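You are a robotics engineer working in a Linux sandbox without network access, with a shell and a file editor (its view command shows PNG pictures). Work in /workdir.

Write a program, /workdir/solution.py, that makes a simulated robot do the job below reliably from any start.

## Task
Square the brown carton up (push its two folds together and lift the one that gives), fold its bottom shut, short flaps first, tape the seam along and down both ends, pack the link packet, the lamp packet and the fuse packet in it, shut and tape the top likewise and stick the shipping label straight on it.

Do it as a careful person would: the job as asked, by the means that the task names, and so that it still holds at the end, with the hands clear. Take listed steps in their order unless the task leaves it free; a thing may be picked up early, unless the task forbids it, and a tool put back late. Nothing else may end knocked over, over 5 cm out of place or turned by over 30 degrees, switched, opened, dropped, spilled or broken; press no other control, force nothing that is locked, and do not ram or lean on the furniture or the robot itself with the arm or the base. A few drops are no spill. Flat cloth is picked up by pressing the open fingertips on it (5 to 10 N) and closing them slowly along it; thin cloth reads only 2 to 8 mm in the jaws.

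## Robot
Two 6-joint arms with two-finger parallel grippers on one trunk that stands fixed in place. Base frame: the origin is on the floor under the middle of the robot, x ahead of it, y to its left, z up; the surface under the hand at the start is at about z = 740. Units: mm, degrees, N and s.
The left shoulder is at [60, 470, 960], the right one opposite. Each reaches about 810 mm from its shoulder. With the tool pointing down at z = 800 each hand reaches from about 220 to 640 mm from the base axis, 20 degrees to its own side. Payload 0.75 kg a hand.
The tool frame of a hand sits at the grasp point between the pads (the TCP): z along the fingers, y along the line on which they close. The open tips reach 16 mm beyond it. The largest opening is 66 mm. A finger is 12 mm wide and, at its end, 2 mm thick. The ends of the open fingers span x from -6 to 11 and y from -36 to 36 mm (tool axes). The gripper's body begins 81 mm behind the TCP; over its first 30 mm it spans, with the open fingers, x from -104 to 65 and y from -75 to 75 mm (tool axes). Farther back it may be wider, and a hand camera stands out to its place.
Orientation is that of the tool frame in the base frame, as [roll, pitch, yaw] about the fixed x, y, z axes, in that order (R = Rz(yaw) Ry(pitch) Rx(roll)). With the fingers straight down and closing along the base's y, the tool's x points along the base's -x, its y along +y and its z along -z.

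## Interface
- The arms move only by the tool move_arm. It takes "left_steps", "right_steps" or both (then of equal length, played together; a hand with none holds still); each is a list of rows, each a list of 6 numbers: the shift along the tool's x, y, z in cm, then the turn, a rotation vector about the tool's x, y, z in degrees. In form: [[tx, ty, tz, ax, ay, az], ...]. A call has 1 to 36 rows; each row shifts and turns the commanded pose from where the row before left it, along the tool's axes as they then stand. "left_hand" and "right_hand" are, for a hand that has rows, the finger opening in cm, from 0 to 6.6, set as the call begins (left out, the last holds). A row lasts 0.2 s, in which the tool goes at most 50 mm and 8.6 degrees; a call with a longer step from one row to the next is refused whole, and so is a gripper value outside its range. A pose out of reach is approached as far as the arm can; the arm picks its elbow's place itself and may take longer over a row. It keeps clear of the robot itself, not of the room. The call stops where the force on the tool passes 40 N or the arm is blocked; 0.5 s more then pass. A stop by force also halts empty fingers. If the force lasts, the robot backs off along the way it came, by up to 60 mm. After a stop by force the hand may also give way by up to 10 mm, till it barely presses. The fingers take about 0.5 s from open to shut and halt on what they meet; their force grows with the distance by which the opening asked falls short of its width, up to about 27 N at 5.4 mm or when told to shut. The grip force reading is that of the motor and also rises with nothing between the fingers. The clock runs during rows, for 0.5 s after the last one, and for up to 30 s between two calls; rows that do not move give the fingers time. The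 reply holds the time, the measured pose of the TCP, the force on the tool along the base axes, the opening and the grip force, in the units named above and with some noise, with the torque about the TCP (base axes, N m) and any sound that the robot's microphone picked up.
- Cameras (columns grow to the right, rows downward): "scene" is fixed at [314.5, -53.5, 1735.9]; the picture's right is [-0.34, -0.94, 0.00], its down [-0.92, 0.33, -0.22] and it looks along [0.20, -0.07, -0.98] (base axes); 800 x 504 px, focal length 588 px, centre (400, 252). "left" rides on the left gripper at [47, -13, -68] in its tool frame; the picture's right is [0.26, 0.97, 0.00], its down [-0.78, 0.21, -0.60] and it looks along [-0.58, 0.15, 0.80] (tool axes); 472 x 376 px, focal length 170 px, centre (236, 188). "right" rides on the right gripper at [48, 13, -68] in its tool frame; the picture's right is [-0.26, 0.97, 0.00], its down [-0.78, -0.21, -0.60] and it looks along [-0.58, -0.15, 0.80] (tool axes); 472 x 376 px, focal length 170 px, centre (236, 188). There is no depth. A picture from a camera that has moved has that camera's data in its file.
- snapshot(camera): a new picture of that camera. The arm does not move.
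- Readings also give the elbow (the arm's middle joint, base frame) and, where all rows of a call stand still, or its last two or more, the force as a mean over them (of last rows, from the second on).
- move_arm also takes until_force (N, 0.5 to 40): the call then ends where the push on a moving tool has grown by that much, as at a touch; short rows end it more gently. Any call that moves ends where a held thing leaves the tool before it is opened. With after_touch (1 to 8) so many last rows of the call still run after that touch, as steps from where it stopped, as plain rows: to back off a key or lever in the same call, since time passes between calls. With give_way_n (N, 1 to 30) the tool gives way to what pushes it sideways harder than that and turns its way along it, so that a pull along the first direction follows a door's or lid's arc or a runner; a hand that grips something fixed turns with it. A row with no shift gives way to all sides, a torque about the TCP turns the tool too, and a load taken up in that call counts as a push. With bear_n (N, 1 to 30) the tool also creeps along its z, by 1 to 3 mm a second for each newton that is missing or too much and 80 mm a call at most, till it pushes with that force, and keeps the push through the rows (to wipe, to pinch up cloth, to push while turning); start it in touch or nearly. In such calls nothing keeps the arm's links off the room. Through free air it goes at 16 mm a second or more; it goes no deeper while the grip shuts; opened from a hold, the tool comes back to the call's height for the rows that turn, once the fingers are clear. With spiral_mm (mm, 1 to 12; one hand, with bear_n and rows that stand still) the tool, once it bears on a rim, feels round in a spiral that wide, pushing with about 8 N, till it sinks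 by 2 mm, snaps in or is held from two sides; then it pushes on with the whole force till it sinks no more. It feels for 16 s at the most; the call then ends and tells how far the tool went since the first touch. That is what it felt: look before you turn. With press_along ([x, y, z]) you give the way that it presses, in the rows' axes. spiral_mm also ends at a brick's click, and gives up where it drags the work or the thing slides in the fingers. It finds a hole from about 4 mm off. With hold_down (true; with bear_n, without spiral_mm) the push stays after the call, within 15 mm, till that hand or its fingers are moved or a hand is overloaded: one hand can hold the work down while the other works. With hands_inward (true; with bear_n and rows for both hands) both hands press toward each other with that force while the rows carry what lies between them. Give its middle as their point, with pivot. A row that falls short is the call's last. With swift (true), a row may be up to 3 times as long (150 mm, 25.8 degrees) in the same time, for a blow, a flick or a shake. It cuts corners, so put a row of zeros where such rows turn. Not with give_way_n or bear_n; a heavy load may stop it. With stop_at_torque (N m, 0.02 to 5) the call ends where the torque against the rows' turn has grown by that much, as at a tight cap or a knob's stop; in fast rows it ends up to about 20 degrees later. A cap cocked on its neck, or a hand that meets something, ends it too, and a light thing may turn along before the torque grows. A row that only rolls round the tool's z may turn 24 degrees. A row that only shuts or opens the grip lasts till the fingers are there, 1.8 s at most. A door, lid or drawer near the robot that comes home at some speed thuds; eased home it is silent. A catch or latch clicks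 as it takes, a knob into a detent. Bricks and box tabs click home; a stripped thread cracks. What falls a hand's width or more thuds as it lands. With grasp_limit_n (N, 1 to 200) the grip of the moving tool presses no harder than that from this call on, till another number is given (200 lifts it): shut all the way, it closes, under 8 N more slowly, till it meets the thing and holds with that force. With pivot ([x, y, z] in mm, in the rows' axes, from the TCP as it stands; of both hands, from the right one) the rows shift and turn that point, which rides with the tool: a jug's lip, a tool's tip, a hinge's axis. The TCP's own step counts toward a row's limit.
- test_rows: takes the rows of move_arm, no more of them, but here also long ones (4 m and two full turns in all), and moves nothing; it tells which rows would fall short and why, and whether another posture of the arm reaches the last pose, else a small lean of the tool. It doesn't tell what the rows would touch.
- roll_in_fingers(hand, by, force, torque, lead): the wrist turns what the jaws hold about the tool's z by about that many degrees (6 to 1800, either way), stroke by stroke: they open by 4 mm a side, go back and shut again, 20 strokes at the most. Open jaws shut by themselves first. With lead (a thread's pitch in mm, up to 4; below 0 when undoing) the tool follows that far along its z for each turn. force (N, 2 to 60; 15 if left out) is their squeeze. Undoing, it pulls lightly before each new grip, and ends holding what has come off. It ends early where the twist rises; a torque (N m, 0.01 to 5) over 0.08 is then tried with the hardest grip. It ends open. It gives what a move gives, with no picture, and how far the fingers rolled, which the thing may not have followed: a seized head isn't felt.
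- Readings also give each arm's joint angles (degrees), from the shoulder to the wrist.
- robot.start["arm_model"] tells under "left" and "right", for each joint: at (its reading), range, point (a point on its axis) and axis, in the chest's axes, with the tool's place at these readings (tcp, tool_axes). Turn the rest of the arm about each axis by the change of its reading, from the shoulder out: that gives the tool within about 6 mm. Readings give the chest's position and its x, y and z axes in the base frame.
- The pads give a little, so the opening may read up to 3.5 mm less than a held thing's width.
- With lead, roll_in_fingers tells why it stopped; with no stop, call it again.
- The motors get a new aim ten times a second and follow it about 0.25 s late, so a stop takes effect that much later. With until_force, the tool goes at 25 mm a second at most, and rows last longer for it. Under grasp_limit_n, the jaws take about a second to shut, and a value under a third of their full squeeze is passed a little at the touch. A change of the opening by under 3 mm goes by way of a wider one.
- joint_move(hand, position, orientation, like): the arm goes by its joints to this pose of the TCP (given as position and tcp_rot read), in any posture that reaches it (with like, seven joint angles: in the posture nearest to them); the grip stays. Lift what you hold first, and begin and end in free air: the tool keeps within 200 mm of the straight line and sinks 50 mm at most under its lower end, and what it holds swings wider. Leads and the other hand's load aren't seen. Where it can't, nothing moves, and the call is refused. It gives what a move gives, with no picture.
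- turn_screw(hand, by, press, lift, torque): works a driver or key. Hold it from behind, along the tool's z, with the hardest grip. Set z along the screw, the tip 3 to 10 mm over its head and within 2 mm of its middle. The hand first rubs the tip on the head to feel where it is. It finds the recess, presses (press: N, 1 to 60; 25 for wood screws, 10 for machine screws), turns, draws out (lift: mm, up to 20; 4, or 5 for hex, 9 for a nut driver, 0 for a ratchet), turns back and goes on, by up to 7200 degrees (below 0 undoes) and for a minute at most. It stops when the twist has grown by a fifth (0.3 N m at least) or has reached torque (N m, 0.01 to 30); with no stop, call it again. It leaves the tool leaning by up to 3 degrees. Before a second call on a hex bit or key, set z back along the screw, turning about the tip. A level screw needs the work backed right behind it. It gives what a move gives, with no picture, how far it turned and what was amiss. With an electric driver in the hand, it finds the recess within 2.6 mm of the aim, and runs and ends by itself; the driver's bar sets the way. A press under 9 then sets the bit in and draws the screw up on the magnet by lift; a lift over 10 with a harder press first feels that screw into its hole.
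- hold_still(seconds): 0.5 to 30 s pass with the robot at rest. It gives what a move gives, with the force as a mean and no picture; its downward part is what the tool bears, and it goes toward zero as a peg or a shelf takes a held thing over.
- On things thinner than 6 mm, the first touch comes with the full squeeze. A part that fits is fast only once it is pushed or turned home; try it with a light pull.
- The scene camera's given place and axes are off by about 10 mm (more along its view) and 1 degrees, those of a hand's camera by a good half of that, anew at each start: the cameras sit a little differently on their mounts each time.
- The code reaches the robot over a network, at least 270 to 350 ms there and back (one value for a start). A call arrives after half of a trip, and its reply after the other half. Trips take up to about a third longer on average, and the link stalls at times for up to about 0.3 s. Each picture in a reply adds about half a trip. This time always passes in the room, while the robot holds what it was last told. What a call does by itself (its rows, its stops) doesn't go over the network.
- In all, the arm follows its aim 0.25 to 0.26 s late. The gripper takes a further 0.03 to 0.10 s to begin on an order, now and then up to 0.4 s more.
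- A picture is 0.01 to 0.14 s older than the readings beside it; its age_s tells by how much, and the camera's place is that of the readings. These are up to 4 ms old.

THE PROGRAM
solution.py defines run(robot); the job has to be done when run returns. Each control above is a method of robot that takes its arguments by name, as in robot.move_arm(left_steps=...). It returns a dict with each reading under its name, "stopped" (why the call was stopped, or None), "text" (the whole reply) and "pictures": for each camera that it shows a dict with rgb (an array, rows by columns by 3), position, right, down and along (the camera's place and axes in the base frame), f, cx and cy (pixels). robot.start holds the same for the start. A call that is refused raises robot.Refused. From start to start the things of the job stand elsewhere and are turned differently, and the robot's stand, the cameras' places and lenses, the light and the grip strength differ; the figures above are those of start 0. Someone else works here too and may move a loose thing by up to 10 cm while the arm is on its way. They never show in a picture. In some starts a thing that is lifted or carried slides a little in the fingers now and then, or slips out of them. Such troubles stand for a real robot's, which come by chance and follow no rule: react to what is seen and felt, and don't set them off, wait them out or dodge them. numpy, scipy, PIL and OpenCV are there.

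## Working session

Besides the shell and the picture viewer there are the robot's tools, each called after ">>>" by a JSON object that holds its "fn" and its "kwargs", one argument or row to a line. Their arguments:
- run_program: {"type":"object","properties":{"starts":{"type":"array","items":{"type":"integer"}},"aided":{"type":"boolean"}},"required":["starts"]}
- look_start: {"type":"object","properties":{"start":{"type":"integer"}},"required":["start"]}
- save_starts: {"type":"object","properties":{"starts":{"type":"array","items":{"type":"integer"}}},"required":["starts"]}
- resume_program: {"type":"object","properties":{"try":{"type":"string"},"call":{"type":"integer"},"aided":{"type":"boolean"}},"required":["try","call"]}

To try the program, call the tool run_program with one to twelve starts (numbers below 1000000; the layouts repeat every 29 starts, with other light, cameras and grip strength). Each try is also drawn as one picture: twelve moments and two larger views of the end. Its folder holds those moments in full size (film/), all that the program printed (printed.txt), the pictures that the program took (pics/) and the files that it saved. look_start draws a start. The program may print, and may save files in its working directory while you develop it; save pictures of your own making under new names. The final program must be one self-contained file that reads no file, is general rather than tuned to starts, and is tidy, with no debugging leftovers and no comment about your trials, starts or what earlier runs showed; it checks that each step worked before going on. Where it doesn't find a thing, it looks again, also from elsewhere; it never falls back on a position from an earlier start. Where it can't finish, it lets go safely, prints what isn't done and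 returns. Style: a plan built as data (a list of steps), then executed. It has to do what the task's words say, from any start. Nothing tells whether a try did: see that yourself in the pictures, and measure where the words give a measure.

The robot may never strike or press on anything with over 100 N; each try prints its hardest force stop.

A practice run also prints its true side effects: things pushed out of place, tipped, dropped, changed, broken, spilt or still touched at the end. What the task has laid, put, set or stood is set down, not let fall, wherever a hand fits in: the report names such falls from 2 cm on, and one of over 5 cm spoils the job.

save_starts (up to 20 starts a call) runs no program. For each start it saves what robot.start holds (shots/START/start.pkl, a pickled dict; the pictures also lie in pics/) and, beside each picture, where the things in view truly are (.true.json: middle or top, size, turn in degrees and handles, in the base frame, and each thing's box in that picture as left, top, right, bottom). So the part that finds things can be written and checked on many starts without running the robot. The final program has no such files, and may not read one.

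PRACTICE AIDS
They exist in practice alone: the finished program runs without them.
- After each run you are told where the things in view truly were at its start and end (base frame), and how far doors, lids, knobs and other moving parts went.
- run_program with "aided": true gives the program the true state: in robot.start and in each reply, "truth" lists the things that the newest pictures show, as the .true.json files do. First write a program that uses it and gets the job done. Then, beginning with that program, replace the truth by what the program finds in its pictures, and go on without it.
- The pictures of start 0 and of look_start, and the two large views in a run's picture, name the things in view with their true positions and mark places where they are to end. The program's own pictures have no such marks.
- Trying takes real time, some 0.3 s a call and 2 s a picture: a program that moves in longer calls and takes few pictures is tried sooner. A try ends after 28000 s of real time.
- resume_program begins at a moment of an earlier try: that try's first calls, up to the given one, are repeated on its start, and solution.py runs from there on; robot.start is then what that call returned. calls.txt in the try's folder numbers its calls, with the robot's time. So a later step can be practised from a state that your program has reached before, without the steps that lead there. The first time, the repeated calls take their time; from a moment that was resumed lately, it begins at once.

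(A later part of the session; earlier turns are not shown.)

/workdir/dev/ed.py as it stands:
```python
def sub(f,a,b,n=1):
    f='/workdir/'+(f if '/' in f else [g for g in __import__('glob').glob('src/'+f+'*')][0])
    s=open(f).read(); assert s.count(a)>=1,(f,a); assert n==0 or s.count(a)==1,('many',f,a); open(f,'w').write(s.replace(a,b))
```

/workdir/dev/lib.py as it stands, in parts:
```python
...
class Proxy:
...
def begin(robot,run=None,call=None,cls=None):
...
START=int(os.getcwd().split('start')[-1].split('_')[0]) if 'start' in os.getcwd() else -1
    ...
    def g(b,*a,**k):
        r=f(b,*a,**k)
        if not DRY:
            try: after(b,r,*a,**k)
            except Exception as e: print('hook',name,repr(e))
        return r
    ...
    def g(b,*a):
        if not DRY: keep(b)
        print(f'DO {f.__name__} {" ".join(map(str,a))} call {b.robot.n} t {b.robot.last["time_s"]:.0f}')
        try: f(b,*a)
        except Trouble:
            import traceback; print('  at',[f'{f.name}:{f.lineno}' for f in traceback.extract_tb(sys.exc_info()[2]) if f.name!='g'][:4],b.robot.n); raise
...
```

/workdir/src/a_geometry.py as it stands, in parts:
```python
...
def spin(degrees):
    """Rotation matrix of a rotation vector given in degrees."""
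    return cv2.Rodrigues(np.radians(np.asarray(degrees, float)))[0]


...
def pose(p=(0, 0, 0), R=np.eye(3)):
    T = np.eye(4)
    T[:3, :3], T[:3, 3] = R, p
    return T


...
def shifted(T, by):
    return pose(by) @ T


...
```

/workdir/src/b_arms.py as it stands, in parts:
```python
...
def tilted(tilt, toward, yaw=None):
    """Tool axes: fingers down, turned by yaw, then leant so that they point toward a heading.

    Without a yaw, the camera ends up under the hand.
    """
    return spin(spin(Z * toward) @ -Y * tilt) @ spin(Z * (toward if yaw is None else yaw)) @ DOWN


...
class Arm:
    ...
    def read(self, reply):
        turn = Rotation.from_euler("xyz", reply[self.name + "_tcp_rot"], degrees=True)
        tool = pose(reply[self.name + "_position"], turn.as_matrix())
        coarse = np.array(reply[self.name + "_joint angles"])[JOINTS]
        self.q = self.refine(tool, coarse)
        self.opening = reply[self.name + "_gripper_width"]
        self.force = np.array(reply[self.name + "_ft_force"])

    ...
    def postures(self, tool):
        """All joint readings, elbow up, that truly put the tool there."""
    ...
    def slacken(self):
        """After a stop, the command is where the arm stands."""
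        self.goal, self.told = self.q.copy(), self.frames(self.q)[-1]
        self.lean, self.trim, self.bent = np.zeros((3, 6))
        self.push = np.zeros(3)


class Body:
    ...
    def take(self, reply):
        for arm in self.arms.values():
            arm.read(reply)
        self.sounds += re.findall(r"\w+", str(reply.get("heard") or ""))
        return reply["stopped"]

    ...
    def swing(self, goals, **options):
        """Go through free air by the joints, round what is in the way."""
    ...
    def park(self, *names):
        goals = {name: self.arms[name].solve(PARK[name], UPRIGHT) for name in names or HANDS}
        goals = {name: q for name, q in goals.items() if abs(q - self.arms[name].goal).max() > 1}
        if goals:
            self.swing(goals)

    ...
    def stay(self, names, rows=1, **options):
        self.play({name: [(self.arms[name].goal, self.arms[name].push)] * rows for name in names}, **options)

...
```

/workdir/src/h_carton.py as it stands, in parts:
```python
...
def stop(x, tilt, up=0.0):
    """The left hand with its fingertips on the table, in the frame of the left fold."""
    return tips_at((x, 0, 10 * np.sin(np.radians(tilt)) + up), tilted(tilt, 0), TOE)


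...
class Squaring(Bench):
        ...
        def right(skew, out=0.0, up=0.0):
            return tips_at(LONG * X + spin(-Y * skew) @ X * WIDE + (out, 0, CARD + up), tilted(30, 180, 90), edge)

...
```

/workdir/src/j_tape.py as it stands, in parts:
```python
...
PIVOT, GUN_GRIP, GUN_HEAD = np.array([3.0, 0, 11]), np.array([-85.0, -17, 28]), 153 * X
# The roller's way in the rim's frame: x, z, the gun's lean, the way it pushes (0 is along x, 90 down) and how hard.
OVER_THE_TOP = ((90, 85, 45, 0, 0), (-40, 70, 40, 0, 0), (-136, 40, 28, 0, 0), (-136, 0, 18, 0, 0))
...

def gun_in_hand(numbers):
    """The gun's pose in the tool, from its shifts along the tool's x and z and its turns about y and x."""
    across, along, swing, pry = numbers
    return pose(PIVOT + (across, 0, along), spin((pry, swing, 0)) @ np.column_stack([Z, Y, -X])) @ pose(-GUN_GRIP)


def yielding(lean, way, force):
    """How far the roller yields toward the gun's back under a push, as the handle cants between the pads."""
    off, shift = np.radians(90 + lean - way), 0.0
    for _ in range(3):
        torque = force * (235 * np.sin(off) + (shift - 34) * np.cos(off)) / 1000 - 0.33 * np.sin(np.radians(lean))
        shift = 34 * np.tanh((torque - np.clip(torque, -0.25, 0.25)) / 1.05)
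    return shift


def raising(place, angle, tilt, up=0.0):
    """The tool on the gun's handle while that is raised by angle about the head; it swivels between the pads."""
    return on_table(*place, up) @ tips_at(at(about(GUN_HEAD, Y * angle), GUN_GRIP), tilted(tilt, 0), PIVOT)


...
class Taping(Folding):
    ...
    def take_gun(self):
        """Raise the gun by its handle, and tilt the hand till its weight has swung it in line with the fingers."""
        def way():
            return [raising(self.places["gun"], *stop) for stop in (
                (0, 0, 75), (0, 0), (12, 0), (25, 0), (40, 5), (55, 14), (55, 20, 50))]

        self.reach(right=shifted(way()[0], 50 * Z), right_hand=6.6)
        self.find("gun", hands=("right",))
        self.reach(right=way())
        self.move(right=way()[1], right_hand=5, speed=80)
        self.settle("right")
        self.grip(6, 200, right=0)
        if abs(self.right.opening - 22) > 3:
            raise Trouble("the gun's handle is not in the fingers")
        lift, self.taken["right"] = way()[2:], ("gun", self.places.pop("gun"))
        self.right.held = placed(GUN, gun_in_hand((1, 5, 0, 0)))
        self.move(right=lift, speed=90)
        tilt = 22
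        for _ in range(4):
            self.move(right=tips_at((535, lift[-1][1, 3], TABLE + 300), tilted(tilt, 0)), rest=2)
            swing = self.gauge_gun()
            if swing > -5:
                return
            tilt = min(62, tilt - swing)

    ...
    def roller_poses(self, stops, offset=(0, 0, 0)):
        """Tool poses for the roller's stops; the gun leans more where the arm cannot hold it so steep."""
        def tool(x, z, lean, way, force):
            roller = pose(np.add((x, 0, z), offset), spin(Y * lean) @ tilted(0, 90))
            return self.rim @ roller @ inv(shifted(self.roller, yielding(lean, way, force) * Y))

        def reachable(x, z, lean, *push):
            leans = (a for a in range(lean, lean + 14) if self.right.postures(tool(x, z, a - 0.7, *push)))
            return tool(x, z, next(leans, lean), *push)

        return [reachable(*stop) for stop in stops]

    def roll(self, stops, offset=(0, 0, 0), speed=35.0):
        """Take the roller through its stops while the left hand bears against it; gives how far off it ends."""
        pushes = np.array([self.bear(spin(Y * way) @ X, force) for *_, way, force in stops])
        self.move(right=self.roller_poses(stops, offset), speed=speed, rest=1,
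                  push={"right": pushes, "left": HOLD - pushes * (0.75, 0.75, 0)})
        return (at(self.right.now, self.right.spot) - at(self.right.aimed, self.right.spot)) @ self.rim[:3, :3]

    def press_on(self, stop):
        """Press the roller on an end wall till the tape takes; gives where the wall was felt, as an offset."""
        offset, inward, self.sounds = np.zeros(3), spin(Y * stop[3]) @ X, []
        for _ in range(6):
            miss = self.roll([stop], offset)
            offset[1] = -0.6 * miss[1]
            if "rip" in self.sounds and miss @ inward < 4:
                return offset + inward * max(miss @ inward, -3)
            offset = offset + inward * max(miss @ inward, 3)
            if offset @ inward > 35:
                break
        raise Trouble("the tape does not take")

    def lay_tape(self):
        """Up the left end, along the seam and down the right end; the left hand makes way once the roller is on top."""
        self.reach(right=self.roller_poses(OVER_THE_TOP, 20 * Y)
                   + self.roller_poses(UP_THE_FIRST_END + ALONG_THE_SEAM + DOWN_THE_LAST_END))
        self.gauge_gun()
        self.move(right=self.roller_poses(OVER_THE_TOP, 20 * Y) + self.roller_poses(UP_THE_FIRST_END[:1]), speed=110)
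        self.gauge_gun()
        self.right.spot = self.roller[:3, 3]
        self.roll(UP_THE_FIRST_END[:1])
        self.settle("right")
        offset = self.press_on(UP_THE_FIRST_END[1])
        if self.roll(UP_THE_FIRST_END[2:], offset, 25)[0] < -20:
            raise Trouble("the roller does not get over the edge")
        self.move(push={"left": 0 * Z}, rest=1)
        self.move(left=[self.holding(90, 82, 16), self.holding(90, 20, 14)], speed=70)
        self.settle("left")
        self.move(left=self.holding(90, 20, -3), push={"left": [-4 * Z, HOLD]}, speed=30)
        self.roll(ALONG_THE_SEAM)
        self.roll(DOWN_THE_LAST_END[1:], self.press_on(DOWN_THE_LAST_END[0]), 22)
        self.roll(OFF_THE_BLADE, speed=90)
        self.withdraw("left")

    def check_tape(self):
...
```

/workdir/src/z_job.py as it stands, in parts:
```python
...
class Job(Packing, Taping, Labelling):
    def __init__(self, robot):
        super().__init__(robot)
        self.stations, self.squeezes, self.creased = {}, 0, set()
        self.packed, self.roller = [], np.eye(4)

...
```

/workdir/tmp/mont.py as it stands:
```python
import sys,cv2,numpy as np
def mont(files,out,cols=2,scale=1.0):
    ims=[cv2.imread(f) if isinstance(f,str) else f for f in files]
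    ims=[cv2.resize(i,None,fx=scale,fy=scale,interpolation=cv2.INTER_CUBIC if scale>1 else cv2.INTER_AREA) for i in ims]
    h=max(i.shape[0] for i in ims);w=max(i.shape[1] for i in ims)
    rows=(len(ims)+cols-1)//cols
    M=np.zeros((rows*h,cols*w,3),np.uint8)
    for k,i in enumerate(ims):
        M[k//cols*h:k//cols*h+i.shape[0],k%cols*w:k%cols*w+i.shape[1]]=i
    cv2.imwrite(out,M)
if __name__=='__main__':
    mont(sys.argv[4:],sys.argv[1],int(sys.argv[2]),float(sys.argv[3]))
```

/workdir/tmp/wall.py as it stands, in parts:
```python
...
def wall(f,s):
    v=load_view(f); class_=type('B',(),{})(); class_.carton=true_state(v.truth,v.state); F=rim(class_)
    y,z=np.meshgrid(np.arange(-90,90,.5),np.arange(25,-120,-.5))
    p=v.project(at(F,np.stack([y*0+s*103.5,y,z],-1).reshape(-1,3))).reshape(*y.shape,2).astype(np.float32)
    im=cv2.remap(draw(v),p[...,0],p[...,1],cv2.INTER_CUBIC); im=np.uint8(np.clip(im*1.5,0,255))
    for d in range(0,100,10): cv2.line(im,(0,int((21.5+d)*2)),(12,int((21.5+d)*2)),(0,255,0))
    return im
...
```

View /workdir/tmp/m.png

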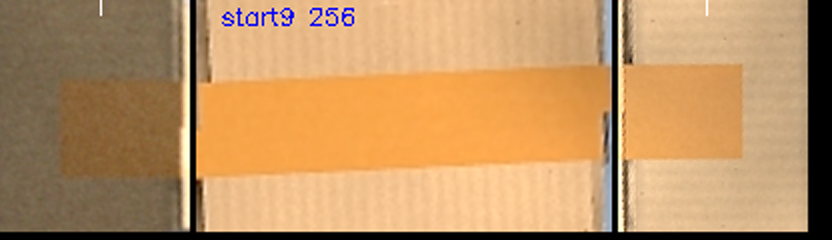

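```bash
cd /workdir
python - <<'E'
s=open('src/j_tape.py').read()
a=s.index('# The roller\'s way'); b=s.index('def gun_in_hand')
s=s[:a]+'''# The roller's way in the rim's frame: x, z, the hand's lean, the way it pushes (0 is along x, 90 down), how hard,
# and how far the roller then yields toward the gun's back, as the handle cants between the pads.
OVER_THE_TOP = ((90, 85, 45, 0, 0, 0), (-40, 70, 40, 0, 0, 0), (-138, 40, 28, 0, 0, 0), (-138, 0, 18, 0, 0, 0))
UP_THE_FIRST_END = ((-128, -55, 9, 0, 0, 0), (-114, -55, 5, 0, 9.5, 32), (-114, -20, 9, 0, 9.5, 32),
                    (-114, 2, 13, 0, 9.5, 32), (-110, 11, 16, 35, 10, 31), (-100, 15, 18, 65, 11, 29),
                    (-82, 14, 20, 90, 12, 28))
ALONG_THE_SEAM = ((-50, 14, 26, 90, 12, 28), (101, 14, 33, 90, 11, 28), (123, 2, 40, 90, 0, 0),
                  (126, -6, 70, 180, 0, 0), (126, -11, 85, 180, 0, 0))
DOWN_THE_LAST_END = ((111, -14, 85, 180, 9.5, -25), (111, -59, 84, 180, 9.5, -25))
OFF_THE_BLADE = ((116, -52, 65, 180, 3, -20), (170, -45, 45, 180, 0, -20), (220, 40, 35, 180, 0, -20))


'''+s[b:]
a=s.index('def yielding'); b=s.index('def raising')
s=s[:a]+s[b:]
s=s.replace('''        def tool(x, z, lean, way, force):
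            roller = pose(np.add((x, 0, z), offset), spin(Y * lean) @ tilted(0, 90))
            return self.rim @ roller @ inv(shifted(self.roller, yielding(lean, way, force) * Y))

        def reachable(x, z, lean, *push):
            leans = (a for a in range(lean, lean + 14) if self.right.postures(tool(x, z, a - 0.7, *push)))
            return tool(x, z, next(leans, lean), *push)

        return [reachable(*stop) for stop in stops]
''','''        def tool(x, z, lean, cant):
            roller = pose(np.add((x, 0, z), offset), spin(Y * lean) @ tilted(0, 90))
            return self.rim @ roller @ inv(shifted(self.roller, cant * Y))

        def reachable(x, z, lean, cant):
            leans = (a for a in range(lean, lean + 14) if self.right.postures(tool(x, z, a - 0.7, cant)))
            return tool(x, z, next(leans, lean), cant)

        return [reachable(*stop[:3], stop[5]) for stop in stops]
''')
s=s.replace("for *_, way, force in stops])","for *_, way, force, _ in stops])")
a=s.index('    def press_on'); b=s.index('    def lay_tape')
s=s[:a]+'''    def press_on(self, stop):
        """Press the roller on an end wall; gives the offset of its way at which it bears with the whole force."""
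        offset, inward = np.zeros(3), spin(Y * stop[3]) @ X
        for _ in range(3):
            miss = self.roll([stop], offset)
            offset = offset + inward * max(miss @ inward, -3) - Y * 0.6 * (miss + offset)
            if miss @ inward < 7:
                break
        return offset + inward * 3 * self.strips[self.upper_end]

'''+s[b:]
s=s.replace('''        self.roll(OFF_THE_BLADE, speed=90)
''','''        self.roll(OFF_THE_BLADE, speed=90)
        self.strips[self.upper_end] += 1
''')
s=s.replace('''            if swing > -5:
                return
            tilt = min(62, tilt - swing)''','''            if swing > -7:
                return
            tilt = min(62, tilt - swing - 3)''')
open('src/j_tape.py','w').write(s)
s=open('src/z_job.py').read()
s=s.replace("self.packed, self.roller = [], np.eye(4)","self.packed, self.roller, self.strips = [], np.eye(4), collections.Counter()")
open('src/z_job.py','w').write(s)
E
grep -h -i "reach" runs/047_start*/log.txt | cut -c1-260 | head; cat src/c_vision.py
```

```text
  [333] right hand out of reach, approached as far as the arm can: row 12 (row 12: the arm can't take that pose from this posture; short by 5.0 mm and 2.0 degrees)
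  [354] right hand out of reach, approached as far as the arm can: row 8 (row 8: joint 4 at its end (1 is at the shoulder); short by 8.0 mm and 3.0 degrees)
  [358] right hand out of reach, approached as far as the arm can: row 1 (row 1: joint 4 at its end (1 is at the shoulder); short by 12.0 mm and 1.0 degrees)
  [364] right hand out of reach, approached as far as the arm can: row 2 (row 2: joint 4 at its end (1 is at the shoulder); short by 10.0 mm and 3.0 degrees)
  [271] left hand out of reach, approached as far as the arm can: row 13 (row 13: the arm can't take that pose from this posture; short by 3.0 mm and 3.0 degrees)
  [283] left hand out of reach, approached as far as the arm can: row 16 (row 16: joint 6 at its end (1 is at the shoulder); short by 24.0 mm and 6.0 degrees)
  [287] left hand out of reach, approached as far as the arm can: row 1 (row 1: joint 6 at its end (1 is at the shoulder); short by 19.0 mm and 1.0 degrees)
  [292] left hand out of reach, approached as far as the arm can: row 5 (row 5: joint 6 at its end (1 is at the shoulder); short by 13.0 mm and 3.0 degrees)
  [304] right hand out of reach, approached as far as the arm can: row 7 (row 7: the arm can't take that pose from this posture; short by 5.0 mm and 2.0 degrees)
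  [308] left hand out of reach, approached as far as the arm can: row 2 (row 2: joint 6 at its end (1 is at the shoulder); short by 12.0 mm and 0.0 degrees)
# ---------------------------------------------------------------- seeing

# Colours as (log red/green, log blue/green), less those of the blue table: pale end, deep end, spread.
COLOURS = {"table": ((0.0, 0.0), (-0.01, 0.01), 0.15), "grey": ((0.2, -0.21), (0.21, -0.22), 0.12),
           "card": ((0.38, -0.49), (0.43, -0.57), 0.145), "tape": ((0.52, -0.78), (0.66, -1.25), 0.125),
           "fuse": ((0.65, -0.7), (0.77, -0.9), 0.13), "lamp": ((0.35, -1.0), (0.39, -2.0), 0.17),
           "link": ((0.58, 0.13), (0.9, 0.45), 0.22), "red": ((0.85, -0.22), (1.7, -0.42), 0.22)}


def camera_pose(picture):
    return pose(picture["position"], aim(picture["along"], x=np.array(picture["right"])))


def sample(image, pixels):
    pixels = np.clip(np.nan_to_num(pixels, nan=-9), -9, 9999).astype(np.float32)
    return cv2.remap(image, pixels[..., 0], pixels[..., 1], cv2.INTER_LINEAR, borderMode=cv2.BORDER_CONSTANT)


class View:
    """A picture, its camera, and what colour each pixel has."""

    def __init__(self, name, picture, balance=None):
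        self.name = name
        self.rgb = picture["rgb"].astype(np.float32)
        self.f, self.centre = picture["f"], np.array([picture["cx"], picture["cy"]]) - 0.5
        self.size = np.array(self.rgb.shape[1::-1])
        self.given = self.camera = camera_pose(picture)
        self.q, self.blockers, self.maps = None, [], {}
        log = np.log(cv2.GaussianBlur(self.rgb, (0, 0), 0.7) + 4)
        tone = np.dstack([log[..., 0] - log[..., 1], log[..., 2] - log[..., 1], log.max(2)])
        self.balance = np.array([-0.16, 0.15, 4.65]) if balance is None else balance
        for spread in (0.16, 0.08, 0.05):
            blue = (np.linalg.norm(tone[..., :2] - self.balance[:2], axis=2) < spread) & (tone[..., 2] > 3.9)
            if blue.sum() > 3000:
                self.balance = np.median(tone[blue], 0)
        self.tone = (tone - self.balance).astype(np.float32)

    def shows(self, kinds):
        """For each pixel, from 0 to 1, how much it looks like any of the kinds named."""
        if kinds not in self.maps:
            light = self.tone[..., 2]
            if " " in kinds:
                value = np.max([self.shows(kind) for kind in kinds.split()], 0)
            elif kinds == "white":
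                value = self.shows("grey") * np.clip((light - 0.1) / 0.15, 0, 1)
            elif kinds == "dark":
                value = np.clip((-light - 0.35) / 0.2, 0, 1) * (1 - self.shows("card tape link"))
            else:
                pale, deep, spread = map(np.float32, COLOURS[kinds])
                colour, run = self.tone[..., :2] - pale, deep - pale
                off = np.linalg.norm(colour - np.clip(colour @ run / (run @ run), 0, 1)[..., None] * run, axis=2)
                value = np.clip(2.5 - 2 * off / spread, 0, 1) * np.clip((light + 1.7) / 0.3, 0, 1)
            self.maps[kinds] = value.astype(np.float32)
        return self.maps[kinds]

    def project(self, points, camera=None):
        p = at(inv(self.camera if camera is None else camera), points)
        return p[..., :2] / np.maximum(p[..., 2:], 1e-3) * self.f + self.centre

    def rays(self, pixels):
        flat = np.column_stack([(pixels - self.centre) / self.f, np.ones(len(pixels))])
        return unit(flat) @ self.camera[:3, :3].T

    def holds(self, pixels, margin=3):
        return ((pixels > margin) & (pixels < self.size - 1 - margin)).all(-1)

    def cover(self, parts, scale=1):
        """The pixels that the parts cover, in a picture so many times smaller."""
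        mask, back = np.zeros(self.size[::-1] // scale, np.uint8), inv(self.camera)
        for solid, T in parts:
            points = at(back @ T, solid.points)
            if points[:, 2].min() < 15:
                points = at(back @ T, solid.skin)
                points = points[points[:, 2] > 15]
            if len(points) > 2:
                pixels = (points[:, :2] / points[:, 2:] * self.f + self.centre + 0.5) / scale - 0.5
                cv2.fillConvexPoly(mask, cv2.convexHull(np.int32(pixels * 16)), 1, shift=4)
        return mask

    def votes(self, kinds, against):
        """For each pixel, from -1 to 1, how it speaks for the kinds; 0 where an arm is in the way."""
        if "free" not in self.maps:
            self.maps["free"] = 1 - np.float32(self.cover(self.blockers))
        return (self.shows(kinds) - (self.shows(against) if against else 1 - self.shows(kinds))) * self.maps["free"]

    def outline(self, parts, spacing=5.0):
        """Points on the outline of the parts: part index, place on it, pixel and outward normal."""
        eye, rows = self.camera[:3, 3], [np.zeros((0, 13))]
        for i, (solid, T) in enumerate(parts):
            for a, b in solid.outline(at(inv(T), eye)):
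                n = max(1, int(np.linalg.norm(b - a) / spacing))
                local = a + (b - a) * ((np.arange(n) + 0.5) / n)[:, None]
                inner = local + 0.01 * (solid.points.mean(0) - local)
                rows.append(np.column_stack([np.full(n, i), local, at(T, local),
                                             at(T, local + unit(b - a)), at(T, inner)]))
        rows = np.vstack(rows)
        rows = rows[self.holds(self.project(rows[:, 4:7]))]
        pixel, onward, inner = (self.project(rows[:, k:k + 3]) for k in (4, 7, 10))
        normal = unit(onward - pixel)[:, ::-1] * (1, -1)
        normal *= -np.sign(((inner - pixel) * normal).sum(1))[:, None]
        clear = np.ones(len(rows), bool)
        for out in (0.3, 3.0):
            clear &= np.isinf(cast(parts, eye, self.rays(pixel + out * normal)))
        if self.blockers:
            away = np.linalg.norm(rows[:, 4:7] - eye, axis=1)
            for out in (-4.0, 4.0):
                clear &= cast(self.blockers, eye, self.rays(pixel + out * normal)) > away
        return rows[clear, 0].astype(int), rows[clear, 1:4], pixel[clear], normal[clear]

    def marks(self, parts, inside, outside, reach, spacing=5.0):
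        """Where the outline is really seen, within reach pixels: like outline, with the share found."""
        index, local, pixel, normal = self.outline(parts, spacing)
        if not len(index):
            return index, local, pixel, normal, 0
        along = np.arange(-reach - 4, reach + 4.1, 0.5)
        line = pixel[:, None] + along[None, :, None] * normal[:, None]
        own = sample(self.shows(inside), line)
        other = sample(self.shows(outside) if outside else 1 - self.shows(inside), line)
        k = np.arange(8, len(along) - 8)
        step = np.mean([other[:, k + j] - other[:, k - j] for j in range(1, 7)], 0)
        score = np.minimum(step, np.max([own[:, k - j] for j in range(3, 9)], 0)) - 0.15 * abs(along[k]) / reach
        shift, found = along[k[score.argmax(1)]], score.max(1) > 0.45
        for _ in range(2):
            strip = sample(self.rgb, pixel[:, None] + (shift[:, None] + np.arange(-2.5, 2.6, 0.5))[..., None] * normal[:, None])
            if inside != "white":
                strip = strip - strip.mean(2, keepdims=True)
            change = strip[:, -1:] - strip[:, :1]
            share = ((strip - strip[:, :1]) * change).sum(2) / ((change ** 2).sum(2) + 1e-3)
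            shift = shift + np.clip(2.75 - 0.5 * share.sum(1), -1, 1)
        seen = pixel + shift[:, None] * normal
        found &= self.holds(seen)
        return index[found], local[found], seen[found], normal[found], len(found)


def misses(view, poses, marks, camera=None):
    """Pixels by which the marked outline points miss where they were seen."""
    index, local, seen, normal, _ = marks
    T = np.asarray(poses)[index]
    points = np.einsum("nij,nj->ni", T[:, :3, :3], local) + T[:, :3, 3]
    return ((view.project(points, camera) - seen) * normal).sum(1)


def robust(residual, x, scale, rounds=4):
    """Gauss-Newton steps on pixel misses that heed outliers little; x is in units of its spread."""
    for _ in range(rounds):
        miss = residual(x)
        J = np.column_stack([(residual(x + 1e-3 * e) - miss) * 1e3 for e in np.eye(len(x))])
        weight = 0.15 / scale ** 2 / (1 + (miss / scale) ** 2)
        x = x - np.linalg.solve(J.T @ (J * weight[:, None]) + np.eye(len(x)), J.T @ (weight * miss) + x)
    return x


def fit(views, build, guess, spread, inside, outside="table", reaches=(8, 5, 3)):
    """Fit a model's numbers to its outline; gives the share of the outline that agrees, and them."""
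    guess, spread = np.asarray(guess, float), np.asarray(spread, float)
    x = np.zeros(len(guess))
    for reach in reaches:
        marks = [view.marks(build(guess + x * spread), inside, outside, reach) for view in views]

        def residual(x, marks=marks):
            poses = [T for _, T in build(guess + x * spread)]
            return np.concatenate([misses(view, poses, m) for view, m in zip(views, marks)])
        x = robust(residual, x, reach / 4, 3)
    return (abs(residual(x)) < 1.5).sum() / max(40, sum(m[-1] for m in marks)), guess + x * spread


def best_fit(views, build, guesses, *how):
    return max((fit(views, build, guess, *how) for guess in guesses), key=lambda found: found[0])


def climb(score, guess, spread):
    """The numbers near a guess that score best."""
    guess, spread = np.asarray(guess, float), np.asarray(spread, float)
    x, best = np.zeros(len(guess)), score(guess)
    for step in (1.0, 1.0, 0.5, 0.5, 0.25, 0.25, 0.12, 0.12):
        for move in np.eye(len(x))[spread > 0] * step:
            for way in (move, -move):
                while (tried := score(guess + (x + way) * spread) - 0.002 * abs(x + way).sum()) > best:
                    x, best = x + way, tried
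    return guess + x * spread


def align(views, build, guess, spread, inside, outside):
    """Bring a model's numbers near their true values by what it covers in the pictures."""
    votes = [cv2.resize(view.votes(inside, outside), view.size // 2, interpolation=cv2.INTER_AREA)
             / (view.cover(build(guess), 2).sum() + 200.0) for view in views]

    def score(numbers):
        parts = build(numbers)
        return sum(vote[view.cover(parts, 2) > 0].sum() for view, vote in zip(views, votes))

    return climb(score, guess, spread)


def search(views, kinds, height, shape, yaws, area, against="table"):
    """Places and turns on the table at which a flat shape, given as polygons, fits a colour: the best first."""
    cell = 4.0
    xs, ys = np.arange(*area[0], cell), np.arange(*area[1], cell)
    grid = np.stack(np.broadcast_arrays(xs[None, :], ys[:, None], TABLE + height), -1)
    votes = np.array([sample(view.votes(kinds, against), view.project(grid)) for view in views])
    evidence = (votes.sum(0) / np.maximum(abs(votes).sum(0), 1)).astype(np.float32)
    half = int(max(np.linalg.norm(p, axis=1).max() for p in shape) / cell) + 5
    scores = []
    for yaw in yaws:
        stamp = np.zeros((2 * half + 1, 2 * half + 1), np.float32)
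        for polygon in shape:
            cv2.fillPoly(stamp, [np.int32((polygon @ spin(Z * yaw)[:2, :2].T / cell + half) * 16)], 1, shift=4)
        rim = cv2.dilate(stamp, np.ones((7, 7))) - stamp
        scores.append(cv2.filter2D(evidence, -1, 0.6 * stamp / stamp.sum() - 0.4 * rim / rim.sum(),
                                   borderType=cv2.BORDER_CONSTANT))
    scores, found = np.array(scores), []
    for _ in range(3):
        turn, row, column = np.unravel_index(scores.argmax(), scores.shape)
        found.append(np.array([xs[column], ys[row], yaws[turn]]))
        scores[:, np.linalg.norm(grid - grid[row, column], axis=2) < 70] = -1
    return found


def oblong(xs, ys):
    return np.array([(xs[0], ys[0]), (xs[1], ys[0]), (xs[1], ys[1]), (xs[0], ys[1])], float)
```

```bash
cd /workdir; grep -l "out of reach" runs/047_start*/log.txt; cat > tmp/t_cross.py <<'E'
import sys; sys.path.insert(0,'/workdir/dev')
from lib import *
for r in ('047_start0','047_start6','047_start8','047_start9','047_start5'):
    f=open(f'/workdir/runs/{r}/states.pkl','rb'); S={}
    while True:
        try: n,d=pickle.load(f)
        except EOFError: break
        S.setdefault(n,{h:(a.q.copy(),a.goal.copy()) for h,a in d['arms'].items()})
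    ks=sorted(S)
    for a,b in zip(ks,ks[1:]):
        for h in HANDS:
            q0=S[a][h][0]; q1,g=S[b][h]
            if q0[4]*g[4]<0 or abs(q1-g).max()>12: print(r[4:],b,h[0],q0.round().astype(int),'->',g.round().astype(int),'OK' if abs(q1-g).max()<12 else q1.round().astype(int))
E
python tmp/t_cross.py | sed -E 's/ +/ /g'; sed -n 333p runs/047_start8/calls.txt | cut -c1-300; grep -h -r "joint_move" runs/04[1-4]*/calls.txt | cut -c1-330 | head -8
```

```text
runs/047_start6/log.txt
runs/047_start8/log.txt
runs/047_start9/log.txt
start0 178 l [ 24 18 124 87 51 -130] -> [ 41 28 124 -39 -54 -26] OK
start0 178 r [ 14 -1 114 25 65 5] -> [ 6 23 137 -75 -71 -26] OK
start0 231 r [ 4 -7 111 -151 -72 92] -> [-11 15 102 3 65 -4] OK
start0 272 l [ 80 51 37 135 -65 5] -> [ 42 30 84 57 47 -82] OK
start6 147 l [ 25 16 127 86 48 -135] -> [ 42 27 126 -38 -55 -31] OK
start6 147 r [ 13 0 113 26 65 5] -> [ 6 24 135 -75 -73 -24] OK
start6 203 r [ 9 -18 121 -150 -70 100] -> [-14 3 118 5 59 -23] OK
start6 237 l [ 84 46 43 130 -71 8] -> [ 44 25 93 58 44 -90] OK
start6 276 l [ 51 27 85 38 41 -63] -> [ 81 56 38 117 -69 17] OK
start6 323 l [ 85 58 22 130 -83 5] -> [ 47 19 103 61 33 -87] OK
start6 333 l [ 47 19 103 60 33 -86] -> [ 46 39 89 -75 -57 105] [ 47 27 98 8 -5 -11]
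start6 333 r [ -11 5 124 54 74 -126] -> [ -14 28 112 -117 -101 91] [-12 15 119 2 1 -55]
start6 337 l [ 47 27 98 8 -5 -11] -> [ 47 50 83 -71 -57 99] [ 39 34 95 -35 -10 29]
start6 337 r [-12 15 119 2 1 -55] -> [ -11 38 113 -115 -94 83] [ -21 22 109 58 8 -117]
start6 339 l [ 39 34 95 -35 -10 29] -> [ 47 50 83 -71 -57 99] [ 39 34 94 -33 -10 26]
start6 339 r [ -21 22 109 58 8 -117] -> [ -11 38 113 -115 -94 83] [ -21 22 109 59 8 -117]
start6 340 l [ 39 34 94 -33 -10 26] -> [ 47 50 83 -71 -57 99] [ 39 34 94 -33 -10 26]
start6 340 r [ -21 22 109 59 8 -117] -> [ -11 38 113 -115 -94 83] [ -21 22 108 50 8 -108]
start6 341 l [ 39 34 94 -33 -10 26] -> [ 47 50 83 -71 -57 99] [ 39 34 94 -33 -10 26]
start6 341 r [ -21 22 108 50 8 -108] -> [ -11 38 113 -115 -94 83] [ -21 22 108 49 9 -107]
start6 342 l [ 39 34 94 -33 -10 26] -> [ 44 40 90 -76 -58 104] [ 48 32 107 14 -21 -15]
start6 342 r [ -21 22 108 49 9 -107] -> [ -11 38 113 -115 -94 83] [ -21 22 107 49 8 -107]
start6 343 l [ 48 32 107 14 -21 -15] -> [ 44 40 90 -76 -58 104] [ 48 32 107 15 -21 -15]
start6 343 r [ -21 22 107 49 8 -107] -> [ -15 30 110 -117 -102 91] [-16 33 91 -23 20 -26]
start6 345 l [ 48 32 107 15 -21 -15] -> [ 18 -14 112 0 81 16] [ 48 32 107 15 -21 -15]
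start6 345 r [-16 33 91 -23 20 -26] -> [-20 -13 112 4 81 -18] [-16 33 91 -24 20 -26]
start6 346 l [ 48 32 107 15 -21 -15] -> [ 18 -14 112 0 81 16] [ 48 32 107 15 -21 -15]
start6 346 r [-16 33 91 -24 20 -26] -> [-20 -13 112 4 81 -18] [-16 33 90 -24 20 -26]
start6 347 l [ 48 32 107 15 -21 -15] -> [ 18 -14 112 0 81 16] [ 48 32 107 15 -21 -15]
start6 347 r [-16 33 90 -24 20 -26] -> [-20 -13 112 4 81 -18] [-16 33 90 -24 21 -26]
start6 348 l [ 48 32 107 15 -21 -15] -> [ 18 -14 95 0 99 16] [ 50 16 123 21 -21 -20]
start6 348 r [-16 33 90 -24 21 -26] -> [-20 -13 112 4 81 -18] [-16 33 90 -24 21 -26]
start6 349 l [ 50 16 123 21 -21 -20] -> [ 18 -14 95 0 99 16] [ 50 16 123 21 -21 -20]
start6 349 r [-16 33 90 -24 21 -26] -> [-20 -13 95 4 98 -18] [-14 20 100 -23 26 -26]
start6 350 l [ 50 16 123 21 -21 -20] -> [ 18 -14 112 0 81 16] [ 48 32 106 19 -19 -18]
start6 350 r [-14 20 100 -23 26 -26] -> [-20 -13 112 4 81 -18] [-16 35 88 -24 22 -26]
start6 354 l [ 48 32 106 19 -19 -18] -> [ 46 39 90 -75 -56 104] [ 56 41 83 16 -45 -12]
start6 354 r [-16 35 88 -24 22 -26] -> [ -14 28 112 -117 -101 91] [ -14 51 65 -175 18 129]
start6 358 l [ 56 41 83 16 -45 -12] -> [ 47 50 84 -70 -57 98] [ 53 43 81 13 -44 -10]
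start6 358 r [ -14 51 65 -175 18 129] -> [ -11 39 112 -116 -94 83] [ -14 52 62 -175 17 130]
start6 360 l [ 53 43 81 13 -44 -10] -> [ 47 50 84 -70 -57 98] [ 54 43 80 12 -45 -10]
start6 360 r [ -14 52 62 -175 17 130] -> [ -11 39 112 -116 -94 83] [ -14 52 62 -175 17 130]
start6 361 l [ 54 43 80 12 -45 -10] -> [ 47 50 84 -70 -57 98] [ 54 43 81 12 -45 -10]
start6 361 r [ -14 52 62 -175 17 130] -> [ -11 39 112 -116 -94 83] [ -14 52 62 -175 17 130]
start6 362 l [ 54 43 81 12 -45 -10] -> [ 47 50 84 -70 -57 98] [ 54 43 80 12 -45 -10]
start6 362 r [ -14 52 62 -175 17 130] -> [ -11 39 112 -116 -94 83] [ -14 52 62 -175 17 130]
start6 363 l [ 54 43 80 12 -45 -10] -> [ 44 39 90 -75 -58 104] [ 55 43 96 13 -65 -5]
start6 363 r [ -14 52 62 -175 17 130] -> [ -11 39 112 -116 -94 83] [ -14 52 62 -175 17 130]
start6 364 l [ 55 43 96 13 -65 -5] -> [ 44 39 90 -75 -58 104] [ 55 43 96 13 -65 -5]
start6 364 r [ -14 52 62 -175 17 130] -> [ -15 30 110 -118 -102 91] [ -13 52 62 -175 15 130]
start6 366 l [ 55 43 96 13 -65 -5] -> [ 18 -14 112 0 81 16] [ 55 43 96 13 -65 -5]
start6 366 r [ -13 52 62 -175 15 130] -> [-20 -13 112 4 81 -18] [ -13 52 62 -175 15 130]
start6 367 l [ 55 43 96 13 -65 -5] -> [ 18 -14 112 0 81 16] [ 55 43 96 13 -65 -5]
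start6 367 r [ -13 52 62 -175 15 130] -> [-20 -13 112 4 81 -18] [ -13 52 62 -174 14 129]
start6 368 l [ 55 43 96 13 -65 -5] -> [ 18 -14 112 0 81 16] [ 55 43 96 12 -65 -5]
start6 368 r [ -13 52 62 -174 14 129] -> [-20 -13 112 4 81 -18] [ -13 52 62 -174 14 129]
start6 369 l [ 55 43 96 12 -65 -5] -> [ 18 -14 95 0 99 16] [ 58 38 116 15 -79 -3]
start6 369 r [ -13 52 62 -174 14 129] -> [-20 -13 112 4 81 -18] [ -13 52 62 -174 14 129]
start6 370 l [ 58 38 116 15 -79 -3] -> [ 18 -14 95 0 99 16] [ 58 38 116 15 -79 -3]
start6 370 r [ -13 52 62 -174 14 129] -> [-20 -13 95 4 98 -18] [ -12 34 92 -174 27 129]
start6 371 l [ 58 38 116 15 -79 -3] -> [ 18 -14 112 0 81 16] [ 55 42 96 13 -63 -5]
start6 371 r [ -12 34 92 -174 27 129] -> [-20 -13 112 4 81 -18] [ -13 51 60 -170 12 125]
start8 178 l [ 25 16 127 87 49 -133] -> [ 42 27 127 -39 -55 -31] OK
start8 178 r [ 16 -1 114 21 65 1] -> [ 9 24 137 -78 -71 -30] OK
start8 235 r [ 6 -9 113 -155 -72 89] -> [-17 14 103 -1 65 -32] OK
start8 271 l [ 81 52 32 134 -70 0] -> [ 44 28 88 56 42 -84] [ 58 38 67 90 0 -56]
start8 271 r [-16 14 103 0 65 -32] -> [ -14 6 123 48 74 -131] [-15 9 116 30 71 -94]
start8 278 l [ 58 38 67 90 0 -56] -> [ 18 -13 112 1 82 17] [ 76 -14 123 27 34 108]
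start8 278 r [-15 9 116 30 71 -94] -> [-18 -13 112 -1 83 -22] [ -8 1 94 -18 108 7]
start8 279 l [ 76 -14 123 27 34 108] -> [ 18 -13 112 1 82 17] [ 76 -14 123 27 34 108]
start8 279 r [ -8 1 94 -18 108 7] -> [-18 -13 112 -1 83 -22] [ -8 1 94 -18 108 7]
start8 283 l [ 76 -14 123 27 34 108] -> [ 41 42 83 -82 -61 111] [ 58 22 99 -77 44 175]
start8 283 r [ -8 1 94 -18 108 7] -> [ -10 29 111 -118 -97 89] [-17 18 105 34 14 -67]
start8 287 l [ 58 22 99 -77 44 175] -> [ 42 53 77 -78 -61 105] [ 58 22 98 -77 44 175]
start8 287 r [-17 18 105 34 14 -67] -> [ -7 39 111 -116 -91 81] [-20 21 103 42 15 -77]
start8 289 l [ 58 22 98 -77 44 175] -> [ 42 53 77 -78 -61 105] [ 58 23 98 -77 43 175]
start8 289 r [-20 21 103 42 15 -77] -> [ -7 39 111 -116 -91 81] [-20 21 103 42 15 -76]
start8 290 l [ 58 23 98 -77 43 175] -> [ 42 53 77 -78 -61 105] [ 58 23 98 -77 43 175]
start8 290 r [-20 21 103 42 15 -76] -> [ -7 39 111 -116 -91 81] [-20 22 102 43 16 -78]
start8 291 l [ 58 23 98 -77 43 175] -> [ 42 53 77 -78 -61 105] [ 58 23 98 -77 43 175]
start8 291 r [-20 22 102 43 16 -78] -> [ -7 39 111 -116 -91 81] [-20 22 102 44 16 -79]
start8 292 l [ 58 23 98 -77 43 175] -> [ 39 43 83 -82 -63 110] [ 51 20 102 -81 35 176]
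start8 292 r [-20 22 102 44 16 -79] -> [ -7 39 111 -116 -91 81] [-20 22 102 44 17 -79]
start8 293 l [ 51 20 102 -81 35 176] -> [ 39 43 83 -82 -63 110] [ 51 20 102 -81 35 176]
start8 293 r [-20 22 102 44 17 -79] -> [ -11 31 109 -118 -98 89] [-21 35 82 26 34 -54]
start8 295 l [ 51 20 102 -81 35 176] -> [ 18 -13 112 1 82 17] [ 50 20 102 -80 34 175]
start8 295 r [-21 35 82 26 34 -54] -> [-18 -13 112 -1 83 -22] [-21 35 82 26 34 -54]
start8 296 l [ 50 20 102 -80 34 175] -> [ 18 -13 112 1 82 17] [ 50 20 102 -80 34 175]
start8 296 r [-21 35 82 26 34 -54] -> [-18 -13 112 -1 83 -22] [-21 35 81 25 34 -54]
start8 297 l [ 50 20 102 -80 34 175] -> [ 18 -13 112 1 82 17] [ 50 20 102 -80 34 175]
start8 297 r [-21 35 81 25 34 -54] -> [-18 -13 112 -1 83 -22] [-21 35 81 25 34 -54]
start8 298 l [ 50 20 102 -80 34 175] -> [ 18 -13 95 1 99 17] [ 57 7 111 -73 40 170]
start8 298 r [-21 35 81 25 34 -54] -> [-18 -13 112 -1 83 -22] [-21 35 81 25 34 -54]
start8 299 l [ 57 7 111 -73 40 170] -> [ 18 -13 95 1 99 17] [ 57 7 111 -73 40 170]
start8 299 r [-21 35 81 25 34 -54] -> [-18 -13 94 -1 100 -22] [-24 24 88 24 41 -53]
start8 300 l [ 57 7 111 -73 40 170] -> [ 18 -13 112 1 82 17] [ 49 19 102 -79 34 174]
start8 300 r [-24 24 88 24 41 -53] -> [-18 -13 112 -1 83 -22] [-21 36 80 24 35 -53]
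start8 304 l [ 49 19 102 -79 34 174] -> [ 41 42 83 -82 -62 111] [ 40 22 89 -80 62 170]
start8 304 r [-21 36 80 24 35 -53] -> [ -10 29 111 -118 -97 89] [-18 50 56 -40 2 21]
start8 308 l [ 40 22 89 -80 62 170] -> [ 42 53 78 -78 -61 105] [ 40 26 90 -83 62 176]
start8 308 r [-18 50 56 -40 2 21] -> [ -7 39 110 -116 -91 81] [-21 57 46 20 4 -41]
start8 310 l [ 40 26 90 -83 62 176] -> [ 42 53 78 -78 -61 105] [ 39 26 90 -83 61 176]
start8 310 r [-21 57 46 20 4 -41] -> [ -7 39 110 -116 -91 81] [-21 57 46 25 4 -45]
start8 311 l [ 39 26 90 -83 61 176] -> [ 42 53 78 -78 -61 105] [ 39 26 90 -83 61 176]
start8 311 r [-21 57 46 25 4 -45] -> [ -7 39 110 -116 -91 81] [-22 57 47 30 4 -50]
start8 312 l [ 39 26 90 -83 61 176] -> [ 42 53 78 -78 -61 105] [ 39 26 90 -83 61 176]
start8 312 r [-22 57 47 30 4 -50] -> [ -7 39 110 -116 -91 81] [-22 57 46 30 4 -50]
start8 313 l [ 39 26 90 -83 61 176] -> [ 39 43 83 -82 -63 110] [ 34 23 94 -86 57 176]
start8 313 r [-22 57 46 30 4 -50] -> [ -7 39 110 -116 -91 81] [-22 57 46 31 4 -52]
start8 314 l [ 34 23 94 -86 57 176] -> [ 39 43 83 -82 -63 110] [ 34 23 94 -86 57 176]
start8 314 r [-22 57 46 31 4 -52] -> [ -11 31 109 -118 -98 89] [-24 70 23 35 20 -46]
start8 316 l [ 34 23 94 -86 57 176] -> [ 18 -13 112 1 82 17] [ 34 23 95 -85 57 175]
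start8 316 r [-24 70 23 35 20 -46] -> [-18 -13 112 -1 83 -22] [-24 70 23 35 20 -46]
start8 317 l [ 34 23 95 -85 57 175] -> [ 18 -13 112 1 82 17] [ 34 23 95 -86 57 175]
start8 317 r [-24 70 23 35 20 -46] -> [-18 -13 112 -1 83 -22] [-23 70 23 34 20 -46]
start8 318 l [ 34 23 95 -86 57 175] -> [ 18 -13 112 1 82 17] [ 34 23 94 -85 56 175]
start8 318 r [-23 70 23 34 20 -46] -> [-18 -13 112 -1 83 -22] [-23 70 23 34 20 -46]
start8 319 l [ 34 23 94 -85 56 175] -> [ 18 -13 95 1 99 17] [ 44 14 101 -80 64 174]
start8 319 r [-23 70 23 34 20 -46] -> [-18 -13 112 -1 83 -22] [-23 70 23 34 20 -46]
start8 320 l [ 44 14 101 -80 64 174] -> [ 18 -13 95 1 99 17] [ 44 14 101 -80 64 174]
start8 320 r [-23 70 23 34 20 -46] -> [-18 -13 94 -1 100 -22] [ -25 44 70 99 13 -113]
start8 321 l [ 44 14 101 -80 64 174] -> [ 18 -13 112 1 82 17] [ 33 21 95 -85 55 175]
start8 321 r [ -25 44 70 99 13 -113] -> [-18 -13 112 -1 83 -22] [-23 71 20 31 23 -42]
start9 125 l [ 24 18 123 81 52 -129] -> [ 41 28 124 -44 -56 -25] OK
start9 125 r [ 16 -6 120 23 62 11] -> [ 8 21 143 -72 -72 -28] OK
start9 177 r [ 9 -13 117 -153 -73 99] -> [ -8 8 111 1 61 -11] OK
start9 214 l [ 83 50 35 131 -75 10] -> [ 44 23 96 59 40 -85] OK
start9 224 l [ 45 23 97 59 40 -85] -> [ 41 39 90 -81 -63 110] [43 30 94 -3 -5 2]
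start9 224 r [ -12 1 129 52 71 -124] -> [ -9 24 120 -114 -95 93] [-11 12 125 -2 1 -48]
start9 228 l [43 30 94 -3 -5 2] -> [ 43 50 85 -77 -63 103] [ 36 37 89 -38 -10 32]
start9 228 r [-11 12 125 -2 1 -48] -> [ -6 36 119 -112 -89 83] [ -20 19 114 51 8 -108]
start9 230 l [ 36 37 89 -38 -10 32] -> [ 43 50 85 -77 -63 103] [ 36 37 89 -33 -11 27]
start9 230 r [ -20 19 114 51 8 -108] -> [ -6 36 119 -112 -89 83] [ -20 19 114 51 8 -109]
start9 231 l [ 36 37 89 -33 -11 27] -> [ 43 50 85 -77 -63 103] [ 36 37 89 -32 -11 27]
start9 231 r [ -20 19 114 51 8 -109] -> [ -6 36 119 -112 -89 83] [ -20 19 113 47 9 -105]
start9 232 l [ 36 37 89 -32 -11 27] -> [ 43 50 85 -77 -63 103] [ 36 37 89 -32 -10 26]
start9 232 r [ -20 19 113 47 9 -105] -> [ -6 36 119 -112 -89 83] [ -20 19 113 48 9 -105]
start9 233 l [ 36 37 89 -32 -10 26] -> [ 39 39 90 -81 -64 109] [ 42 36 102 9 -23 -9]
start9 233 r [ -20 19 113 48 9 -105] -> [ -6 36 119 -112 -89 83] [ -20 19 113 48 9 -105]
start9 234 l [ 42 36 102 9 -23 -9] -> [ 39 39 90 -81 -64 109] [ 42 36 102 9 -24 -9]
start9 234 r [ -20 19 113 48 9 -105] -> [ -10 26 117 -115 -96 93] [-17 31 97 -5 20 -41]
start9 236 l [ 42 36 102 9 -24 -9] -> [ 18 -13 112 1 82 20] [ 42 36 102 10 -24 -9]
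start9 236 r [-17 31 97 -5 20 -41] -> [-19 -13 112 1 81 -15] [-17 31 96 -5 21 -41]
start9 237 l [ 42 36 102 10 -24 -9] -> [ 18 -13 112 1 82 20] [ 42 36 102 10 -24 -9]
start9 237 r [-17 31 96 -5 21 -41] -> [-19 -13 112 1 81 -15] [-17 31 95 -7 22 -39]
start9 238 l [ 42 36 102 10 -24 -9] -> [ 18 -13 112 1 82 20] [ 42 36 102 10 -24 -9]
start9 238 r [-17 31 95 -7 22 -39] -> [-19 -13 112 1 81 -15] [-17 32 95 -7 22 -39]
start9 239 l [ 42 36 102 10 -24 -9] -> [ 18 -14 95 1 99 20] [ 44 22 120 14 -26 -13]
start9 239 r [-17 32 95 -7 22 -39] -> [-19 -13 112 1 81 -15] [-17 32 95 -7 22 -39]
start9 240 l [ 44 22 120 14 -26 -13] -> [ 18 -14 95 1 99 20] [ 44 22 120 14 -26 -12]
start9 240 r [-17 32 95 -7 22 -39] -> [-19 -13 95 1 98 -15] [-16 18 102 -6 29 -40]
start9 241 l [ 44 22 120 14 -26 -12] -> [ 18 -13 112 1 82 20] [ 43 37 101 13 -22 -12]
start9 241 r [-16 18 102 -6 29 -40] -> [-19 -13 112 1 81 -15] [-17 33 94 -7 23 -39]
start9 245 l [ 43 37 101 13 -22 -12] -> [ 41 39 90 -81 -63 110] [ 50 45 76 9 -48 -5]
start9 245 r [-17 33 94 -7 23 -39] -> [ -9 24 119 -114 -95 93] [ -13 47 76 -175 15 137]
start9 249 l [ 50 45 76 9 -48 -5] -> [ 43 50 85 -77 -63 103] [ 48 48 73 7 -48 -3]
start9 249 r [ -13 47 76 -175 15 137] -> [ -6 36 119 -112 -89 83] [ -14 48 74 -176 14 137]
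start9 251 l [ 48 48 73 7 -48 -3] -> [ 43 50 85 -77 -63 103] [ 48 48 73 7 -49 -4]
start9 251 r [ -14 48 74 -176 14 137] -> [ -6 36 119 -112 -89 83] [ -14 48 74 -176 14 137]
start9 252 l [ 48 48 73 7 -49 -4] -> [ 43 50 85 -77 -63 103] [ 48 48 73 6 -49 -4]
start9 252 r [ -14 48 74 -176 14 137] -> [ -6 36 119 -112 -89 83] [ -14 48 74 -176 14 137]
start9 253 l [ 48 48 73 6 -49 -4] -> [ 43 50 85 -77 -63 103] [ 48 48 73 6 -49 -4]
start9 253 r [ -14 48 74 -176 14 137] -> [ -6 36 119 -112 -89 83] [ -14 48 74 -176 14 137]
start9 254 l [ 48 48 73 6 -49 -4] -> [ 39 39 90 -81 -64 109] [ 48 50 85 6 -67 1]
start9 254 r [ -14 48 74 -176 14 137] -> [ -6 36 119 -112 -89 83] [ -14 48 74 -176 14 137]
start9 255 l [ 48 50 85 6 -67 1] -> [ 39 39 90 -81 -64 109] [ 48 50 85 6 -67 1]
start9 255 r [ -14 48 74 -176 14 137] -> [ -10 26 117 -115 -96 93] [ -14 48 74 -176 13 137]
start9 257 l [ 48 50 85 6 -67 1] -> [ 18 -13 112 1 82 20] [ 48 50 85 6 -67 2]
start9 257 r [ -14 48 74 -176 13 137] -> [-19 -13 112 1 81 -15] [ -14 48 74 -176 13 137]
start9 258 l [ 48 50 85 6 -67 2] -> [ 18 -13 112 1 82 20] [ 48 50 85 6 -67 2]
start9 258 r [ -14 48 74 -176 13 137] -> [-19 -13 112 1 81 -15] [ -14 48 72 -174 12 136]
start9 259 l [ 48 50 85 6 -67 2] -> [ 18 -13 112 1 82 20] [ 48 50 85 6 -67 2]
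start9 259 r [ -14 48 72 -174 12 136] -> [-19 -13 112 1 81 -15] [ -14 48 72 -174 12 136]
start9 260 l [ 48 50 85 6 -67 2] -> [ 18 -14 95 1 99 20] [ 49 46 106 7 -83 3]
start9 260 r [ -14 48 72 -174 12 136] -> [-19 -13 112 1 81 -15] [ -14 48 72 -174 12 135]
start9 261 l [ 49 46 106 7 -83 3] -> [ 18 -14 95 1 99 20] [ 49 46 106 7 -83 3]
start9 261 r [ -14 48 72 -174 12 135] -> [-19 -13 95 1 98 -15] [ -13 33 97 -174 21 136]
start9 262 l [ 49 46 106 7 -83 3] -> [ 18 -13 112 1 82 20] [ 48 49 85 7 -66 2]
start9 262 r [ -13 33 97 -174 21 136] -> [-19 -13 112 1 81 -15] [ -13 49 70 -168 10 130]
start5 164 l [ 20 -13 112 -2 83 20] -> [ 39 37 103 -91 -39 52] OK
start5 177 l [ 38 34 105 -94 -40 56] -> [ 20 -13 112 -2 83 21] OK
1 1.7 s joint_move
2 4.2 s joint_move
3 6.2 s joint_move
9 18.2 s joint_move
15 31.3 s joint_move
16 34.3 s joint_move
1 1.7 s joint_move
2 4.2 s joint_move
```

```bash
cd /workdir; python - <<'E'
import sys; sys.path.insert(0,'dev')
from ed import sub
sub('b','''class Arm:
''','''def past_straight(rows):
    """Rows of both arms' joints, changed so that a wrist passes its straight pose in one row of its own."""
    rows[1:-1, :, 4] = np.copysign(np.maximum(abs(rows[1:-1, :, 4]), 11.5), rows[1:-1, :, 4])
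    passed = [rows[0]]
    for before, after in zip(rows, rows[1:]):
        crossing = (before * after < 0) & (np.arange(6) == 4)
        passed += [np.where(crossing, after, before)] * bool(crossing.any()) + [after]
    return np.array(passed)


class Arm:
''')
sub('b',"np.swapaxes(np.vstack([stops[:1], *rows]), 0, 1)","np.swapaxes(past_straight(np.vstack([stops[:1], *rows])), 0, 1)")
sub('b','''        return reply["stopped"]
''','''        return reply["stopped"] or ("out of reach" if "out of reach" in reply["text"] else None)
''')
sub('b','''    def obstacles(self):
        """What the arms have''','''    def renew(self, name):
        """Command a hand in free air to where it stands, so that its command is known."""
        arm = self.arms[name]
        arm.slacken()
        turn = Rotation.from_matrix(arm.told[:3, :3]).as_euler("xyz", degrees=True)
        with contextlib.suppress(self.robot.Refused):
            self.take(self.robot.joint_move(hand=name, position=arm.told[:3, 3].tolist(), orientation=turn.tolist(),
                                            like=np.insert(arm.q, 2, 0).tolist()))

    def obstacles(self):
        """What the arms have''')
E
cat > solution.py <<'E'
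import sys; sys.path.insert(0,'/workdir/dev')
from lib import *
def run(robot):
    b=begin(robot); b.carton=None
    q0={h:a.q.copy() for h,a in b.arms.items()}
    b.stay(HANDS,2); print('stay',[a.q-q0[h] for h,a in b.arms.items()])
    if START==29:
        for h in HANDS: b.renew(h)
        print('renew',[a.q-q0[h] for h,a in b.arms.items()])
    b.park()
    rng=np.random.default_rng(1); bad=0
    for k in range(14):
        g={h:np.r_[rng.uniform(0,25),rng.uniform(-10,5),rng.uniform(75,95),rng.uniform(-120,120),(-1)**(k+1)*rng.uniform(25,90),rng.uniform(-120,120)] for h in HANDS}
        try: b.swing(g); print(k,[round(abs(a.q-a.goal).max(),1) for a in b.arms.values()],end='; ')
        except Trouble as e: print(k,e)
    print(); print([a.habits.T for a in b.arms.values()])
E
```

```text
(no output)
```

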